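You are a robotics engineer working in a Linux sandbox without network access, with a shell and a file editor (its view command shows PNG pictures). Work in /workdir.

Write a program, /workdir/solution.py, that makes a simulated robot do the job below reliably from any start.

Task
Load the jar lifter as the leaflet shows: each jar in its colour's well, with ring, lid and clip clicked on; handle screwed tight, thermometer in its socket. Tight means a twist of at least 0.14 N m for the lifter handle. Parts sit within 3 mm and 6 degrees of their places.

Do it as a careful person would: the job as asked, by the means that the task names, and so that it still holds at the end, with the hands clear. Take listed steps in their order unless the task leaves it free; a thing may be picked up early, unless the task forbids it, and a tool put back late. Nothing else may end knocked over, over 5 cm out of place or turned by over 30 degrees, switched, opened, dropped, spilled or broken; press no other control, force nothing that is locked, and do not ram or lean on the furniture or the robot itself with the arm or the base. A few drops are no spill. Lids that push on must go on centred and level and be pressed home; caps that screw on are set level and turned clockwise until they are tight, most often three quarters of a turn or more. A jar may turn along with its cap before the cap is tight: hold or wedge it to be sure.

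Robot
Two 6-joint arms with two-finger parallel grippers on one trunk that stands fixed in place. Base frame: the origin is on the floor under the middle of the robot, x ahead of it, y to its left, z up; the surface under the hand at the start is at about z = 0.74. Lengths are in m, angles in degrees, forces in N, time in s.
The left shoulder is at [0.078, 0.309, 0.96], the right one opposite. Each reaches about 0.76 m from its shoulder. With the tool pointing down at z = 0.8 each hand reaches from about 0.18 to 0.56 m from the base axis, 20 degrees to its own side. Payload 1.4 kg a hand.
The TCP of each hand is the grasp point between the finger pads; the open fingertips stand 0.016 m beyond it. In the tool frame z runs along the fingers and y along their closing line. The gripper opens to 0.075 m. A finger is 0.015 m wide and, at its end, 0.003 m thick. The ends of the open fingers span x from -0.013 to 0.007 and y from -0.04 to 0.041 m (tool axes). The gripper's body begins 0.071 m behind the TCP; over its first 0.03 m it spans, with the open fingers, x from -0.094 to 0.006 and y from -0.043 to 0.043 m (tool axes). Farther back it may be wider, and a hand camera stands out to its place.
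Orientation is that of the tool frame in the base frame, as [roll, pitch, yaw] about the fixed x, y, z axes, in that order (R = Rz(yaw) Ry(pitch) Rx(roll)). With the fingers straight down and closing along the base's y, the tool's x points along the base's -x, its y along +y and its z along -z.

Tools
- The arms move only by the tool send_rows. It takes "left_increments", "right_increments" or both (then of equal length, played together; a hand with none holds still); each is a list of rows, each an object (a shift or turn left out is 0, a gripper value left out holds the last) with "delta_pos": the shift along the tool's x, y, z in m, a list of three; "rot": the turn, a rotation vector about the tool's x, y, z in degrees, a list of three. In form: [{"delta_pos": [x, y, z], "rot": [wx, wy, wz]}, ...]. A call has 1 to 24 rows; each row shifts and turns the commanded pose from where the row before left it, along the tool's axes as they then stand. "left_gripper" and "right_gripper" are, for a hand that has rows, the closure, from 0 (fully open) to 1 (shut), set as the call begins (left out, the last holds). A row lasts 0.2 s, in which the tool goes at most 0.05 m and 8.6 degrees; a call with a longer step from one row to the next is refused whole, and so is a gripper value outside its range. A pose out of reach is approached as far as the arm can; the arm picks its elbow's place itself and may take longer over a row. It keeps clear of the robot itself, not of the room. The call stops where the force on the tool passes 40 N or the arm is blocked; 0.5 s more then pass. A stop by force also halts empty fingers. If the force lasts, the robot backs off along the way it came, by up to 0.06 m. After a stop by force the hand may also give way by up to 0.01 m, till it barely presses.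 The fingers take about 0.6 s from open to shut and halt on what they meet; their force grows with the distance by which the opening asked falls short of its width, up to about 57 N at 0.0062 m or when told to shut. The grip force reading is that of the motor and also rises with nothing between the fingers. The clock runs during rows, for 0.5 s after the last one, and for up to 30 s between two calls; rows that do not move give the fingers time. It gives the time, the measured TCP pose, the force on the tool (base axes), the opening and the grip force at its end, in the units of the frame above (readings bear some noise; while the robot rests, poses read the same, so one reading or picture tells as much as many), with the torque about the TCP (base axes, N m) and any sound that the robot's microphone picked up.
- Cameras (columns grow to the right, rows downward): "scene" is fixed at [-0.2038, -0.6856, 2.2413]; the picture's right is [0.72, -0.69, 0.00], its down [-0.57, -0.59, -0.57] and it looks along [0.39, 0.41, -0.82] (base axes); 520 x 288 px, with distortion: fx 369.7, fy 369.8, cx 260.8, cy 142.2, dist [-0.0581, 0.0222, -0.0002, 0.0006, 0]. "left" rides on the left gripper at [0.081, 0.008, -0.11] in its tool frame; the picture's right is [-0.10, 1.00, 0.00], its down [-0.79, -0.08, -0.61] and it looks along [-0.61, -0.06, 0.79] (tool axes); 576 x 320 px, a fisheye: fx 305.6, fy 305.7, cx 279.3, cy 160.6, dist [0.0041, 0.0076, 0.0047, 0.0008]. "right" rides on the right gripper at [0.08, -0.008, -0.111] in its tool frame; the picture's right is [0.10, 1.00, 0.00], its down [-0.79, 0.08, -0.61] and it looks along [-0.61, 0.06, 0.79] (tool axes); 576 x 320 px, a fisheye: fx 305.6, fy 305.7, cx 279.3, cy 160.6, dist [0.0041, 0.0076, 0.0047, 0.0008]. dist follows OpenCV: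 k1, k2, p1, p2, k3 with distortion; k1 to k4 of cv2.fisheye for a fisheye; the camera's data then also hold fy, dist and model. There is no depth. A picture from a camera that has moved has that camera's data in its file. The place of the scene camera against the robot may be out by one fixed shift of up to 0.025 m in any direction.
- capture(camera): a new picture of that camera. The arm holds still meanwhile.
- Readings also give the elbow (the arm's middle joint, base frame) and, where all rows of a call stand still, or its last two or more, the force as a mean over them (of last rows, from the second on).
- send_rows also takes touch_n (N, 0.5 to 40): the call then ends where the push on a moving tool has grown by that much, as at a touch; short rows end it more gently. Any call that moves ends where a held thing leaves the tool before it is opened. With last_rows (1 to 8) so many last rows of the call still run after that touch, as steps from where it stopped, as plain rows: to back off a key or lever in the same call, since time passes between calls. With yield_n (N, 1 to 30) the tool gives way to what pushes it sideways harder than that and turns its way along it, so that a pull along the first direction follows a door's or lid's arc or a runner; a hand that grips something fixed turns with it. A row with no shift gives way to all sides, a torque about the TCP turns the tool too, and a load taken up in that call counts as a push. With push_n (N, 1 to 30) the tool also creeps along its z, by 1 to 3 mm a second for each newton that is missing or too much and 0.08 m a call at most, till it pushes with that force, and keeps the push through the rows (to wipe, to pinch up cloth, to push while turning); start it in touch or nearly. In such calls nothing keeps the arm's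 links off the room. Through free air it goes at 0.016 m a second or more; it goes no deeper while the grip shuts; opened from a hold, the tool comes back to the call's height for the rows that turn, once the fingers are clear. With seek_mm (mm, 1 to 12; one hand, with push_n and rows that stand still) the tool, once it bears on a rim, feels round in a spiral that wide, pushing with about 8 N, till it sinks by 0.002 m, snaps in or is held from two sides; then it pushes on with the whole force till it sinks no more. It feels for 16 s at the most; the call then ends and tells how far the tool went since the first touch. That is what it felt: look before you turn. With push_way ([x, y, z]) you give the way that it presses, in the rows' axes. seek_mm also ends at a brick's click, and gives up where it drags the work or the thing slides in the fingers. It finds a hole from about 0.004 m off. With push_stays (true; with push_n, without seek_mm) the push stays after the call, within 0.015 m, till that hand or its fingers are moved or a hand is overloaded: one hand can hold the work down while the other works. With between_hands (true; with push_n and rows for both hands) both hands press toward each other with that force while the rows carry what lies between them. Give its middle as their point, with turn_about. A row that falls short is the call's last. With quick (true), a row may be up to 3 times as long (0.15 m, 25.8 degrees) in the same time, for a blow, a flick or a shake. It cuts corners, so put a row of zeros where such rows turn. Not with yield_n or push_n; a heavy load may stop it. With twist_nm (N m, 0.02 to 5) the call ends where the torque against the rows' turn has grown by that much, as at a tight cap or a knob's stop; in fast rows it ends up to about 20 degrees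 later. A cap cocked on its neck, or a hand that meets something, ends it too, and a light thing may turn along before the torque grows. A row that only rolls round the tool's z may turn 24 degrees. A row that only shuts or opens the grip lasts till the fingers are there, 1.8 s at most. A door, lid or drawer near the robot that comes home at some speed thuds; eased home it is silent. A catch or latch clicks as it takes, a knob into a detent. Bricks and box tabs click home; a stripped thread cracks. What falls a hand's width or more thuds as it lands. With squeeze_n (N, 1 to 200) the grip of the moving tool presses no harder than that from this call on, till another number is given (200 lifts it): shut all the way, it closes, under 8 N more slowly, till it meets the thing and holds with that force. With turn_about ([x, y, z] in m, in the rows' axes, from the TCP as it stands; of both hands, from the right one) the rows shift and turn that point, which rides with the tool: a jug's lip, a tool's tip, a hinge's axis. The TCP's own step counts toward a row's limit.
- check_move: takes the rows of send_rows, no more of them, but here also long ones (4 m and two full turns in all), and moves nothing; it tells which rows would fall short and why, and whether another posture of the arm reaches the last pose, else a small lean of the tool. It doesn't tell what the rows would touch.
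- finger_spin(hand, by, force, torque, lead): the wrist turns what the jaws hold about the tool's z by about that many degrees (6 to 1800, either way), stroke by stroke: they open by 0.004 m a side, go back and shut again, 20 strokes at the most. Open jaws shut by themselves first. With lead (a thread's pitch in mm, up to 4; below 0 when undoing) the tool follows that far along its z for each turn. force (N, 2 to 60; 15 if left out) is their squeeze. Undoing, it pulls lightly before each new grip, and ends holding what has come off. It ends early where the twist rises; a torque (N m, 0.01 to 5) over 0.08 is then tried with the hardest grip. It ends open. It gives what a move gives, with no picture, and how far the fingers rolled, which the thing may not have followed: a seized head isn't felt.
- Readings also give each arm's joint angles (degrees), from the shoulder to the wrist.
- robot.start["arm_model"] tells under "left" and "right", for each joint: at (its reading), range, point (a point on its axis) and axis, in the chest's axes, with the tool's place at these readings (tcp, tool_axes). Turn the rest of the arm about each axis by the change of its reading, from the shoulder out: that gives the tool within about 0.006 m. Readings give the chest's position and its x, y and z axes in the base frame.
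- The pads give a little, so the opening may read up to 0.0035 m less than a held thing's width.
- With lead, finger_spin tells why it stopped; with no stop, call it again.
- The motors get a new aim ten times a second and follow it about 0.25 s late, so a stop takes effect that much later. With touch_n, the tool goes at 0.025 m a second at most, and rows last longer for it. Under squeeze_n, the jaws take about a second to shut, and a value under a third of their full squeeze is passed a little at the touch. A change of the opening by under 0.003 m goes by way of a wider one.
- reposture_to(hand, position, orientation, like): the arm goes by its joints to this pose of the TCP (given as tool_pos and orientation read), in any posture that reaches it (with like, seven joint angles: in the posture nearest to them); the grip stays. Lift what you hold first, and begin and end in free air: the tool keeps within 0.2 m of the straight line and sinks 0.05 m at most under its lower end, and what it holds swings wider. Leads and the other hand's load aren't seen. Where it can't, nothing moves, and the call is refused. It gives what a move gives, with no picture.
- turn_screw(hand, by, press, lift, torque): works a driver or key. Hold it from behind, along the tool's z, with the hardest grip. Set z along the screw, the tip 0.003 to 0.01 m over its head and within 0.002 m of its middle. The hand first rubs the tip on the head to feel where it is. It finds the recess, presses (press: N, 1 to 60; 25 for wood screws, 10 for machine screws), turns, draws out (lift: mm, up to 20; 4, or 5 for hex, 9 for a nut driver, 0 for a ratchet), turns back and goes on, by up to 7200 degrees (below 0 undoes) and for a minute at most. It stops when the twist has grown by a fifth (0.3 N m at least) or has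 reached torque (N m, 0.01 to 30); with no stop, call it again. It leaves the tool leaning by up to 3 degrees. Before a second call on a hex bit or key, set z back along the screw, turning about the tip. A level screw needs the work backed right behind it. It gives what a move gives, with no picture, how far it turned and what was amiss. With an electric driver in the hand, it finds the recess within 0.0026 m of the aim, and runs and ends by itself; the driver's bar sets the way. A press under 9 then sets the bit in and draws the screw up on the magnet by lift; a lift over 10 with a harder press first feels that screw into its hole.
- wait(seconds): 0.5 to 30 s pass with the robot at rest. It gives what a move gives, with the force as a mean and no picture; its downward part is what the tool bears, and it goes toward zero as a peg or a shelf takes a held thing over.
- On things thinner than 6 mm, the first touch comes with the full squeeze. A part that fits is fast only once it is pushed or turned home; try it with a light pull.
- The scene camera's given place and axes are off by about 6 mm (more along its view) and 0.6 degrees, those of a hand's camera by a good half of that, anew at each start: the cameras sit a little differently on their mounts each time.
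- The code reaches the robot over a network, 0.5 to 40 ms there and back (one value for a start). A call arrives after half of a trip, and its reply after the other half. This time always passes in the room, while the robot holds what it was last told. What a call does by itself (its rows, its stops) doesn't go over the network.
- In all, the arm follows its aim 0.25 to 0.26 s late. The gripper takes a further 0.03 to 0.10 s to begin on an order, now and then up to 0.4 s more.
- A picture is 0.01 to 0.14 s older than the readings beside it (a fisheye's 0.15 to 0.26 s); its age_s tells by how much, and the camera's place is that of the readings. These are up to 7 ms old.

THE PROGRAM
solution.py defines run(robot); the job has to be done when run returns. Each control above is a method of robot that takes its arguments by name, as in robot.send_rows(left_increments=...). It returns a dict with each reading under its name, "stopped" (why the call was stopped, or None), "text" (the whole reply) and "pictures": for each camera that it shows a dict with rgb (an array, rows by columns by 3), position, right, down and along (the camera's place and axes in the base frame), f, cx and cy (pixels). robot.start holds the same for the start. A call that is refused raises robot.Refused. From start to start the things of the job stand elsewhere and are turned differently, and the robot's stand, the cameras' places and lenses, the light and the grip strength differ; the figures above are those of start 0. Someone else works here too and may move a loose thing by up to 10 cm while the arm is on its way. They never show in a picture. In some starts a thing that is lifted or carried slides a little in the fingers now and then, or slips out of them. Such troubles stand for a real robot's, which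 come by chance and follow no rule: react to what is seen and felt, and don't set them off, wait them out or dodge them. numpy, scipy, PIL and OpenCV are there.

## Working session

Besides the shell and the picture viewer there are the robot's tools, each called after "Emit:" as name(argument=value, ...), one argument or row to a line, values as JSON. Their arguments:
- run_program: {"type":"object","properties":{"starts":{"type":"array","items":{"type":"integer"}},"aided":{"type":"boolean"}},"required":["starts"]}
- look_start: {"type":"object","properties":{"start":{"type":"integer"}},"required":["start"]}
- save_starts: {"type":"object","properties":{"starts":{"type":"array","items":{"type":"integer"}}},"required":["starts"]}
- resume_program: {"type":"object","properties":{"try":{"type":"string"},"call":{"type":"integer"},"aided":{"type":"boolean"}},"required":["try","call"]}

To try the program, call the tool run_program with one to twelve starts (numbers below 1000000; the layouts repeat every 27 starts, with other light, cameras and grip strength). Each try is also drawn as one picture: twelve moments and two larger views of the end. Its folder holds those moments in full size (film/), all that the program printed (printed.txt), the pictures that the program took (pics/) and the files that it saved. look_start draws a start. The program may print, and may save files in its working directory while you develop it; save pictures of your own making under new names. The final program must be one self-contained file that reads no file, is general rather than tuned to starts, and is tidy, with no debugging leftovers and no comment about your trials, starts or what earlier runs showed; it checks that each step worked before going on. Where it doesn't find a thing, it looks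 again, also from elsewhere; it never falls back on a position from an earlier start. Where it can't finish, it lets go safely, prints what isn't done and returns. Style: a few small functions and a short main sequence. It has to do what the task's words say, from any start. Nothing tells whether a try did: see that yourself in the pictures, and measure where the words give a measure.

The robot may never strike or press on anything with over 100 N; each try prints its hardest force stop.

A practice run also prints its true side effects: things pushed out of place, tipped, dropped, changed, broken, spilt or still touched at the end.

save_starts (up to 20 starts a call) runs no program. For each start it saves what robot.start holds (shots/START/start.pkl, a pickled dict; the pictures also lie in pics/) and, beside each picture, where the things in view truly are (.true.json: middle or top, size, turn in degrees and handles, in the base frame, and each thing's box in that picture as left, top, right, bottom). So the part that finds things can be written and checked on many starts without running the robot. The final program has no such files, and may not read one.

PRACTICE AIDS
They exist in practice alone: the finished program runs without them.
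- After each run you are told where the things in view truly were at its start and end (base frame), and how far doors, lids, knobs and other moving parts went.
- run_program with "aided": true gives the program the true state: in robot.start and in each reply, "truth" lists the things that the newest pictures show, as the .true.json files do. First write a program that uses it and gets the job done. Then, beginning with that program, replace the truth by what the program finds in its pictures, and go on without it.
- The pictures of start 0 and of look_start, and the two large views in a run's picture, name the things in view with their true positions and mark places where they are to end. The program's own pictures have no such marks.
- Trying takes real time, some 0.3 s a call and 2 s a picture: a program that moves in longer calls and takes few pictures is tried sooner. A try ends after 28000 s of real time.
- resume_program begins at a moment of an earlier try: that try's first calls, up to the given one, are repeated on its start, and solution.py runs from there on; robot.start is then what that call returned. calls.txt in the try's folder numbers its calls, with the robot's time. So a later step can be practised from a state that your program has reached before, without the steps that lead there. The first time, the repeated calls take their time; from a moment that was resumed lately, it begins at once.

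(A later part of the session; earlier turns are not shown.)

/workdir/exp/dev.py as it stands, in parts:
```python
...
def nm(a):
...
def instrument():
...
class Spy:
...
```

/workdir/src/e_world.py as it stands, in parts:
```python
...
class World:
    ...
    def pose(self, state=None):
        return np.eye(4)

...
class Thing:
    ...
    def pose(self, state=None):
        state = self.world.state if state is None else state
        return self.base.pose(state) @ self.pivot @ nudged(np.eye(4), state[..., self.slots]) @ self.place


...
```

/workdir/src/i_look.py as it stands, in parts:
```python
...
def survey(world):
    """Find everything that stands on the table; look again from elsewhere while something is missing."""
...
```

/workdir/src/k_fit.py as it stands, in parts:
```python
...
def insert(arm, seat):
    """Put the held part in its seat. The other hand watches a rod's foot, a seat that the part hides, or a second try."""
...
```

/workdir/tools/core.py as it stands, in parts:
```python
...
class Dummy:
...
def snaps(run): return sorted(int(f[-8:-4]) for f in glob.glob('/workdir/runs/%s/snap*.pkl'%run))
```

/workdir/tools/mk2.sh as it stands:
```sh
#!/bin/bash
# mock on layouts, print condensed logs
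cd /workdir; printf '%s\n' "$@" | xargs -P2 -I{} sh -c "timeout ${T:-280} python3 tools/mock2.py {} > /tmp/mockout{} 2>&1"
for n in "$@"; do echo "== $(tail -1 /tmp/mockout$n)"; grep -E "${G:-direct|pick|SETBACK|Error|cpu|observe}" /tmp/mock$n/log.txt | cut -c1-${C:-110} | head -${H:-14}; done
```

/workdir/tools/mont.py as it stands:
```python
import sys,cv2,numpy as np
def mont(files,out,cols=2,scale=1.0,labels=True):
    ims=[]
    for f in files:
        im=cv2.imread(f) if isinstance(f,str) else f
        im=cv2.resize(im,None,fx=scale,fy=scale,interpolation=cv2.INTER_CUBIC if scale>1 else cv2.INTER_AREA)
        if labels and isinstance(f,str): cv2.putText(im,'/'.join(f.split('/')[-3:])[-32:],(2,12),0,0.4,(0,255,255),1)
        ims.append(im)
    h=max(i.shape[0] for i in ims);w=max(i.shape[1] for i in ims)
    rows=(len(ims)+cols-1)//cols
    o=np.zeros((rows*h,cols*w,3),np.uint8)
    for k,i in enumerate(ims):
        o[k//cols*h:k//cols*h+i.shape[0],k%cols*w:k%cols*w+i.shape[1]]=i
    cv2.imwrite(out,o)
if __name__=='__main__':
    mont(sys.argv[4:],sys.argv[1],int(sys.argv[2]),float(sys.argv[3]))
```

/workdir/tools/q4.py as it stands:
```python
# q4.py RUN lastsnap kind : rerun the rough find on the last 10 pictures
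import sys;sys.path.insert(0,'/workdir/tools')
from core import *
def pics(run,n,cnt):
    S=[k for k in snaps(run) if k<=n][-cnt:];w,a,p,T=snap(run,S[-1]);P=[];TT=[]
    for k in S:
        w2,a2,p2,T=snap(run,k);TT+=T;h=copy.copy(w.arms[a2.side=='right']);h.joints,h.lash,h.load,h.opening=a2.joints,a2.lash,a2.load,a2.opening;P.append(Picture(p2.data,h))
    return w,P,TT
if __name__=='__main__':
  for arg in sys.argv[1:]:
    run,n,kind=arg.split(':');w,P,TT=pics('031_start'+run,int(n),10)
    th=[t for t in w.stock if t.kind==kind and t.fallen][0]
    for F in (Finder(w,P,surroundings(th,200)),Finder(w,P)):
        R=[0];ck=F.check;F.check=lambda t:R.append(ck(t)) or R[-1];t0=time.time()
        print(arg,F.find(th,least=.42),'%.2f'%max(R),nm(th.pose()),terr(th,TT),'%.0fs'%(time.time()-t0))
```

```bash
cd /workdir && cat src/j_skills.py src/k_fit.py src/l_job.py
```

```text
# ------------------------------------------------------------------------------------- handling


def approach(arm, thing, tool, opening):
    """Bring a hand to a pose that is given in a thing's frame, looking on the way."""
    arm.other.travel(arm.other.home)
    arm.travel(backed(thing.pose() @ tool), opening)
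    watch(arm, thing)
    arm.glide(raised(thing.pose() @ tool, 20 if thing.extent < 55 or opening < 40 else 35))
    watch(arm, thing)
    if arm.room(arm.joints_to(thing.pose() @ tool), opening, [thing]).min() < -4:
        raise Setback(f"the way to the {thing.kind} isn't free after all")
    arm.glide(thing.pose() @ tool, 4)
    for n in range(3):
        twitched = arm.settle(thing.pose() @ tool, [1.3, 1.3, 0.8, 2, 2, 3], tries=4)
        if n and not twitched:
            break
        arm.look(thing)


def clasp(arm, width, squeeze):
    """Shut the fingers; False if they don't meet something of this width."""
    arm.grip(0, squeeze)
    return abs(arm.opening + 1 - width) < 3.5


def pick(part, grasp, chances=0):
    """Take a part up; chances is how often the arm may try to fit it by this grasp."""
    arm = grasp.arm
    approach(arm, part, grasp.tool, grasp.hold.opening)
    if not clasp(arm, grasp.hold.width, 20 if part.kind == "ring" else 200):
        part.fallen = True
        raise Setback(f"the fingers missed the {part.kind}")
    centring = arm.pose() @ shift(y=-(inverse(arm.pose()) @ part.pose() @ grasp.tool)[1, 3]) @ inverse(arm.pose())
    arm.held, arm.chances = part.put(arm, centring @ part.pose(), [1.5, 0.4, 1.5, 1.5, 3, 1.5], arm.pose()), chances
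    arm.glide(shift(z=45) @ arm.pose(), 5)
    watch(arm)


def let_go(arm):
    arm.send([arm.joints])
    arm.grip(min(75, arm.opening + 11))


def release(arm, pose, spread, eye):
    """Let go of the held part, which should then rest at this pose, and draw back; True if it is seen there."""
    part, arm.held = arm.held.put(arm.world, pose, spread), None
    let_go(arm)
    arm.glide(raised(arm.pose(), 30), 5)
    seen = eye.look(arm.world.lifter, part)[1]
    arm.glide(arm.pose() @ shift(z=-45))
    return eye.look(arm.world.lifter, part)[1] or seen


def put_down(arm, leans=None):
    """Set the held part on the table, as nearly upright as it can, where it is easy to take up again."""
    part = arm.held
    _, pose, drop = best_place(arm, leans)
    arm.other.travel(arm.other.home)
    arm.travel(shift(z=drop + 35) @ pose @ inverse(arm.grasp()))
    watch(arm)
    arm.glide(shift(z=drop) @ pose @ inverse(arm.grasp()), 3, free=False)
    arm.follow([arm.dipped(arm.joints, max(0, (part.pose() - pose)[2, 3] - drop + 2))], free=False)
    release(arm, shift(*spot(part.pose() - pose)[:2]) @ pose, [3, 3, 0.1, 0.1, 0.1, 0.1], arm)
    if part.askew(pose):
        part.fallen = arm.world.stale = True
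    else:
        watch(arm, part.lay(part.pose(), 5))


def drag(arm, shove):
    """Move the tool along the table, with no more force than it takes."""
    start, way, gone, force = arm.pose(), shove / size(shove), 0, 0
    while gone < size(shove) and force < 14:
        arm.follow([arm.joints_to(shift(*way * (gone + 5)) @ start) + arm.windup(force * way, spot(arm.pose()))], free=False)
        before, gone = gone, max(gone, spot(arm.pose() - start) @ way)
        force += gone < before + 2
    return gone * way


def haul(lifter, way, blockers):
    """Clear the lifter's way, or if it is clear, drag the lifter along it by its socket."""
    if blockers:
        return lift_away(blockers[0])
    lifter.shoves += 1
    spins, leans = np.arange(0, 360, 6), np.arange(0, 55, 5)
    grips = shift(*SOCKET, 34) @ turn("z", spins)[:, None] @ turn("y", -leans) @ DOWN @ shift(3, 0, -7)
    start, end = lifter.pose() @ grips, shift(*way) @ lifter.pose() @ grips
    costs = {arm: efforts(arm, start, 33, (leans / 50) ** 2, []) + efforts(arm, end, 33, 0, [t for t in lifter.world.things if t.rides_on(lifter)])
             for arm in lifter.world.arms}
    cost, arm, grip = cheapest((cost.min(), arm, grips.reshape(-1, 4, 4)[cost.argmin()]) for arm, cost in costs.items())
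    if cost == NEVER:
        return
    approach(arm, lifter, grip, 33)
    if not clasp(arm, 18, 200):
        raise Setback("the fingers missed the lifter")
    lifter.lay(shift(*drag(arm, way)) @ lifter.pose(), 10)
    let_go(arm)
    arm.glide(raised(arm.pose(), 40), 5)
    lifter.world.stale = True


def rake(thing):
    """Push a thing nearer; where the fingers fall short, send for the thermometer to reach it with."""
    world, thing.shoves = thing.world, thing.shoves + 1
    cost, tool, shove, arm = cheapest(best_shove(arm, thing) for arm in world.arms if not arm.other.held)
    short = remoteness(thing, shove) > 700 and not arm.held and thing.kind not in ("thermometer", "block")
    world.errand, arm.chances = behind(thing) if short else None, 0
    if short:
        return
    if cost > remoteness(thing, shove) + 40:
        raise Setback(f"the {thing.kind} can't be drawn nearer")
    approach(arm, thing, inverse(thing.pose()) @ tool, 0)
    drag(arm, shove)
    arm.glide(shift(*-4 * shove / size(shove)) @ arm.pose(), 2, free=False)
    withdraw(arm)
    world.stale = True


def lift_away(part):
    grasp = best_grasp(part, part.pose())
    return pick(part, grasp) if grasp.cost < NEVER else uncover(part)


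def uncover(part):
    """Make room for a grasp: move the thing that is most in its way, or else draw the part nearer."""
    others = [thing for thing in part.world.loose(HOLDS) if thing is not part]
    if part.kind in RODS or part.shoves > 1:
        others += [block for block in part.world.loose(["block"]) if not block.shoves]
    grasp = best_grasp(part, part.pose(), skip=others)
    hand = moved(part.pose() @ grasp.tool, probes(grasp.hold.opening))
    others.sort(key=lambda thing: thing.gap(moved(inverse(thing.pose()), hand)).min())
    for other in burdens(part) + others[:3] * (grasp.cost < NEVER).item():
        if other.kind not in HOLDS:
            return rake(other)
        grasp = best_grasp(other, other.pose())
        if grasp.cost < NEVER:
            return pick(other, grasp)
    rake(part)


def take_up(world, seat):
    """Take up a part for a seat: by a grasp that can fit it if there is a good one, or else to set it down better."""
    parts = world.loose([seat.kind])
    parts = [part for part in parts if size(spot(part.pose() - seat.pose())) < 40] or parts
    if not parts:
        raise Setback(f"no {seat.kind} is to be seen")
    leans = leans_at(parts[0], seat.pose())
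    least = min(costs.min() for costs in leans.values())
    if least == NEVER:
        raise Setback(f"the seat for the {seat.kind} is out of reach")
    for prior, limit, chances in ((leans, least + 1.5 + seat.detours, 2), (None, NEVER, 0)):
        grasps = [(best_grasp(part, part.pose(), prior), part) for part in parts if not burdens(part)]
        for grasp, part in sorted(grasps, key=lambda pair: pair[0].cost):
            if grasp.cost < limit:
                seat.detours += not chances
                return pick(part, grasp, chances)
    uncover(min(parts, key=remoteness))


def withdraw(arm):
    """Take a hand clear of the work; it keeps a part that it still holds."""
    if arm.held:
        part, arm.held = arm.held, None
        arm.send([arm.joints] * 8)
        if arm.opening > 1.5:
            arm.held = part
        else:
            over_lifter = size(middle(part) - middle(arm.world.lifter)) < 100
            part.lay(part.pose() if over_lifter else shift(*middle(part)) @ LIES[part.kind][0], 5).fallen = True
    elif arm.opening > 1.5:
        let_go(arm)
    arm.glide(shift(z=35) @ arm.pose(), 4, free=False)
    if not arm.held:
        arm.travel(arm.home)


# -------------------------------------------------------------------------------------- fitting

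TIGHT = 0.2  # N m as read; this leaves room for the joints' friction


def aim(arm, seat, look):
    """Bring the held part to where a dip of the shoulder takes it onto its seat."""
    for _ in range(3):
        look()
        if seat.height(arm.held) < seat.entry + 1:
            arm.glide(shift(z=seat.entry + 6 - seat.height(arm.held)) @ arm.pose(), 2)
            look()
        hover = arm.frames_at(arm.dipped(arm.joints_to(seat.tool(arm, seat.entry)), -4))[6]
        aside, spin = 1.5 if seat.kind in RODS else 0.7, 3 if seat.kind == "clip" else 15
        if not arm.settle(hover, [aside, aside, 2.5, 1.8, 1.8, spin], arm.grasp(), 4):
            return


def rub(arm, seat, force, radius):
    """Slide the held part round in a spiral, so lightly that it drops into its seat in passing."""
    radii = np.linspace(1, 5 if seat.kind in RODS else radius, 44)
    spiral = shift(*spot(turn("z", 42 * np.arange(44)) @ shift(radii)).T)
    path = arm.joints_to(spiral @ seat.tool(arm, min(seat.height(arm.held), seat.entry)))
    arm.follow(path + arm.windup([0, 0, -force], spot(arm.held.pose())), free=False)


def catch_thread(arm, seat, look):
    """Turn the handle on its stud; True if it then withstands a light pull."""
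    start = seat.spin
    for turned in (20, 40, 60):
        seat.spin = start @ turn("z", -turned)
        arm.glide(seat.tool(arm, 2), 4, free=False)
    arm.glide(seat.tool(arm, seat.entry + 4), 1.5, free=False)
    seat.spin = start
    look()
    return seat.height(arm.held) < seat.entry - 1.5


def press_home(arm, seat, look):
    """Lower the held part and press on it, no further than to a click; True if it is down."""
    arm.glide(seat.tool(arm, -3), 1.5, free=False)
    for force in np.linspace(0, seat.push, 2 + seat.push // 6)[1:]:
        if "snap" not in arm.heard:
            arm.press(force, spot(arm.held.pose()))
    leeway = 8.5 if seat.kind in ("ring", "clip") else min(6, seat.entry / 2)
    return seat.miss(arm.held) < (9 if seat.kind == "clip" else 5) and abs(seat.height(arm.held)) < leeway


def click_on(arm, seat, look):
    """Press a clip down and rub it about till it clicks. It may yet click as it is eased off, and then lifts its jar."""
    press_home(arm, seat, look)
    if "snap" not in arm.heard:
        rub(arm, seat, 4, 4)
    if "snap" not in arm.heard:
        arm.glide(seat.tool(arm, 7), 1.5, free=False)
    return "snap" in arm.heard and press_home(arm, seat, look)


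def feel_in(arm, seat, things, eye):
    """Dip and rub the held part on its seat; True once it is in."""
    part, arm.heard = arm.held, ""
    finish = {"handle": catch_thread, "clip": click_on}.get(part.kind, press_home)

    def look():
        for hand in dict.fromkeys([arm, eye]):
            hand.look(*things)

    def entered():
        if eye is not arm:
            part.jolt(0.4)
            eye.look(*things)
        return seat.height(part) < seat.entry - 2.5 and seat.miss(part) < 5

    for force, radius in [(1, 3), (0.6, 5), (1.4, 4), (0.8, 3), (0.3, 5)][:3 if eye is arm else 5]:
        aim(arm, seat, look)
        if seat.miss(part) < 5:
            arm.follow(arm.dipped(arm.joints, np.linspace(2, seat.height(part) - seat.entry + 7, 6)), free=False)
            if (entered() or rub(arm, seat, force, radius) or entered()) and finish(arm, seat, look):
                return True
            arm.glide(shift(z=seat.entry + 6 - seat.height(part)) @ arm.pose(), 2)
    return False


def inspect(arm, seat, part):
    """Look at a part from two sides; True if it sits in its place."""
    part.put(part.base, seat.pose(), [2, 2, 3, 4, 4, 0.01])
    things = [*dict.fromkeys([arm.world.lifter, seat.base, part])]
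    return observe(arm, spot(seat.pose() @ shift(z=seat.entry)), things) and seat.holds(part)


def insert(arm, seat):
    """Put the held part in its seat. The other hand watches a rod's foot, a seat that the part hides, or a second try."""
    part, arm.chances = arm.held, arm.chances - 1
    things = [*dict.fromkeys([arm.world.lifter, seat.base, part])]
    cost, pose, _ = spun(arm, seat.pose(), 10 * (part.kind == "handle"))
    if cost == NEVER:
        raise Setback(f"the {part.kind} can't be fitted as it is held")
    seat.spin = inverse(seat.pose()) @ pose
    arm.other.travel(arm.other.home)
    arm.travel(seat.tool(arm, seat.entry + 25))
    eye = arm if watch(arm, *things[:-1]) and part.kind not in RODS and arm.chances else arm.other
    arm.glide(seat.tool(arm, seat.entry + 7), 4)
    if eye is not arm and not observe(eye, spot(seat.pose() @ shift(z=seat.entry)), things):
        raise Setback(f"the {part.kind} isn't seen over its seat")
    if not feel_in(arm, seat, things, eye):
        part.jolt(3)
        raise Setback(f"the {part.kind} won't go into its seat")
    proud = 4.5 * (part.kind == "handle")
    seat.part = part if part.kind in ("handle", "clip") else None
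    seen = release(arm, seat.pose() @ shift(z=proud), [1.5, 1.5, 2.5, 4, 4, 0.01], eye)
    if not (seat.part or seen and seat.holds(part) or inspect(eye, seat, part)):
        raise Setback(f"the {part.kind} doesn't sit right")
    seat.take(part, proud)


def stroke(arm, seat, tool, span, squeeze):
    """Turn the handle clockwise, with a grip that slips before the lifter turns; tells the twist at the end."""
    handle, twists = seat.part, []
    arm.glide(seat.pose() @ tool, 10)
    watch(arm, seat.base, handle)
    arm.settle(handle.pose() @ tool, [1, 1, 2, 2, 2, 5], tries=3)
    if not clasp(arm, holds("handle")[0].width, squeeze):
        seat.part = None
        handle.put(arm.world, handle.pose(), 1).fallen = True
        raise Setback("the fingers missed the handle")
    for turned in (span - 54, span - 36, span - 18, span):
        arm.glide(handle.pose() @ turn("z", -turned) @ tool, free=False)
        twists.append(arm.reply[arm.side + "_torque"][2])
    let_go(arm)
    seat.take(handle, max(0, seat.height(handle) - span / 400))
    return np.mean(twists)


def tighten(world, seat):
    """Screw the handle down, in the longest strokes that an arm makes with ease; grip harder while it slips."""
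    hold, options, squeeze = holds("handle")[0], [], 20
    seat.take(seat.part, np.clip(seat.height(seat.part), 0, 4.5))
    for arm in world.arms:
        costs = efforts(arm, seat.pose() @ hold.tools, hold.opening, hold.fitting, [seat.part])
        for steps in (21, 18, 15, 12):
            cost = swept(costs, steps)
            options.append((cost.min() + 20 / steps, arm, hold.tools.reshape(-1, 4, 4)[cost.argmin()], 6 * steps))
    cost, arm, tool, span = cheapest(options)
    if cost == NEVER:
        raise Setback("the handle is out of reach")
    arm.other.travel(arm.other.home)
    arm.travel(raised(seat.pose() @ tool, 40), hold.opening)
    watch(arm, world.lifter, seat.part)
    for _ in range(2700 // span):
        twist = stroke(arm, seat, tool, span, squeeze)
        squeeze += 2 * (twist > TIGHT / 2)
        if twist > TIGHT:
            break
    arm.glide(raised(arm.pose(), 40), 5)
    if twist <= TIGHT or not inspect(arm, seat, seat.part):
        raise Setback("the handle doesn't get tight")


# -------------------------------------------------------------------------------------- the job


def advance(world, seat):
    """Take the next step toward filling a seat."""
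    arm = next((arm for arm in world.arms if arm.held), None)
    way, blockers = best_haul(world.lifter)
    for part in world.loose([seat.kind]):
        if part.kind == "handle" and part.pose()[2, 2] > 0.9 and not part.fallen:  # only its stud keeps it upright
            seat.part = part
    if world.stale and not arm:
        survey(world)
    elif seat.part:
        if seat.kind == "handle":
            tighten(world, seat)
        seat.take(seat.part)
        seat.done = True
    elif arm and arm.chances and world.errand:
        rake(seat.base)
    elif arm and arm.chances:
        insert(arm, seat)
    elif arm:
        put_down(arm, leans_at(arm.held, seat.pose()) if arm.held.kind == seat.kind else None)
    elif way.any() and world.lifter.shoves < 4:
        haul(world.lifter, way, blockers)
    else:
        take_up(world, seat)


def fill(world, seat):
    """Work on a seat until it is done, starting afresh after each setback; False if it can't be done."""
    setbacks, shaken = 0, False
    for _ in range(60):
        try:
            for arm in world.arms if shaken else ():
                withdraw(arm)
            shaken = False
            advance(world, world.errand or seat)
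        except Setback as setback:
            print("Setback:", setback)
            setbacks, shaken, world.stale, world.errand = setbacks + 1, True, True, None
        if seat.done or setbacks > 8:
            break
    return seat.done


def get_bearings(world):
    """Calibrate the arms and find the things, beginning anew if the lifter is moved meanwhile."""
    prior = world.state, world.cov, list(world.things)
    for _ in range(5):
        try:
            calibrate(world)
            survey(world)
            return True
        except Setback as setback:
            print("Setback:", setback)
            world.state, world.cov, world.things[:] = prior
    return False


def clear_away(world):
    """Set down what is still held, and take both hands away."""
    for arm in world.arms * 2:
        try:
            if arm.held:
                put_down(arm)
            withdraw(arm)
        except Setback as setback:
            print("Setback:", setback)


def run(robot):
    world = World()
    for side in SHOULDER:
        Arm(robot, world, side)
    going = get_bearings(world)
    seats = seats_in_order(world)
    try:
        for seat in seats:
            going = going and fill(world, seat)
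    finally:
        clear_away(world)
        undone = [f"{seat.kind} on the {seat.base.kind}" for seat in seats if not seat.done]
        print("Not done: " + ", ".join(undone) if undone else "The lifter is loaded.")
```

```bash
cd /workdir && cat > tools/q9.py <<'E'
# exercise survey->rummage with the dev wrappers on saved pictures
import sys;sys.path.insert(0,'/workdir/tools')
import core
from core import *
from q4 import pics
run=sys.argv[1];n=snaps(run)[-1]
w,P,TT=pics(run,n,10)
os.chdir('/tmp');open('log.txt','w')
class R: start=Dummy.start;Refused=Exception
core.instrument();s=core.Spy(R);s.all=TT;s.truth=TT
core.overview=lambda w,s:P
for a in w.arms:
    a.travel=lambda *x,**k:None
    it=itertools.cycle([p for p in P if p.hand.side==a.side]);a.picture=lambda it=it:next(it);a.grip=lambda *x:None
print([(t.kind,nm(t.pose())) for t in w.stock if t.fallen])
t0=time.time();core.survey(w);print(time.time()-t0);print(''.join(l for l in open('log.txt') if ' find' not in l))
E
(timeout 400 python3 tools/q9.py 032_start132 > /tmp/q9a 2>&1 &) ; timeout 400 python3 tools/q9.py 032_start137 2>&1 | tail -20; sleep 5; cat /tmp/q9a | tail -20
```

```text
[('lid', '[ 556 -355    0]')]
42.79452562332153
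[0] > survey 
[0] > rummage thermometer 
[0] > rummage lid2 
[0] FIND thermometer T 0.69 err[-13.7 -2.6 0.3] at[286 -438 12] t82/82.5 y172
[0] FIND lid2 T 0.57 err[10.1 7.5 0.5] at[546 -363 7] t0/0.0 y-4
[0] FIND thermometer T 0.69 err[-13.5 -2.7 -0.2] at[286 -438 12] t82/82.4 y172
[0] FIND thermometer T 0.71 err[-13.9 -2.5 0.6] at[286 -438 12] t82/83.0 y172
[0] < rummage T
[0] FIND lid2 T 0.53 err[10.3 8.0 0.5] at[546 -363 7] t0/0.0 y-4
[0] FIND lid2 T 0.83 err[10.2 7.8 0.5] at[546 -363 7] t0/0.0 y-4
[0] < rummage T

[('thermometer', '[ 253 -499    3]')]
27.81368613243103
[0] > survey 
[0] > rummage thermometer 
[0] > rummage lid2 
[0] FIND thermometer T 0.69 err[-13.7 -2.6 0.3] at[286 -438 12] t82/82.5 y172
[0] FIND lid2 T 0.57 err[10.1 7.5 0.5] at[546 -363 7] t0/0.0 y-4
[0] FIND thermometer T 0.69 err[-13.5 -2.7 -0.2] at[286 -438 12] t82/82.4 y172
[0] FIND thermometer T 0.71 err[-13.9 -2.5 0.6] at[286 -438 12] t82/83.0 y172
[0] < rummage T
```

```bash
cd /workdir && G='SETBACK|Error|cpu|haul|rake|File' H=8 tools/mk2.sh 25 4 2>&1 | tail -30
```

```text
== mock 25 451 1059.8000000000009
[0] > haul lifter [-118.6 6.5 0.0] ()
[451] cpu 91.00
== mock 4 432 1070.1
[0] > haul lifter [-86.9 -102.0 0.0] ()
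[432] cpu 83.28
```

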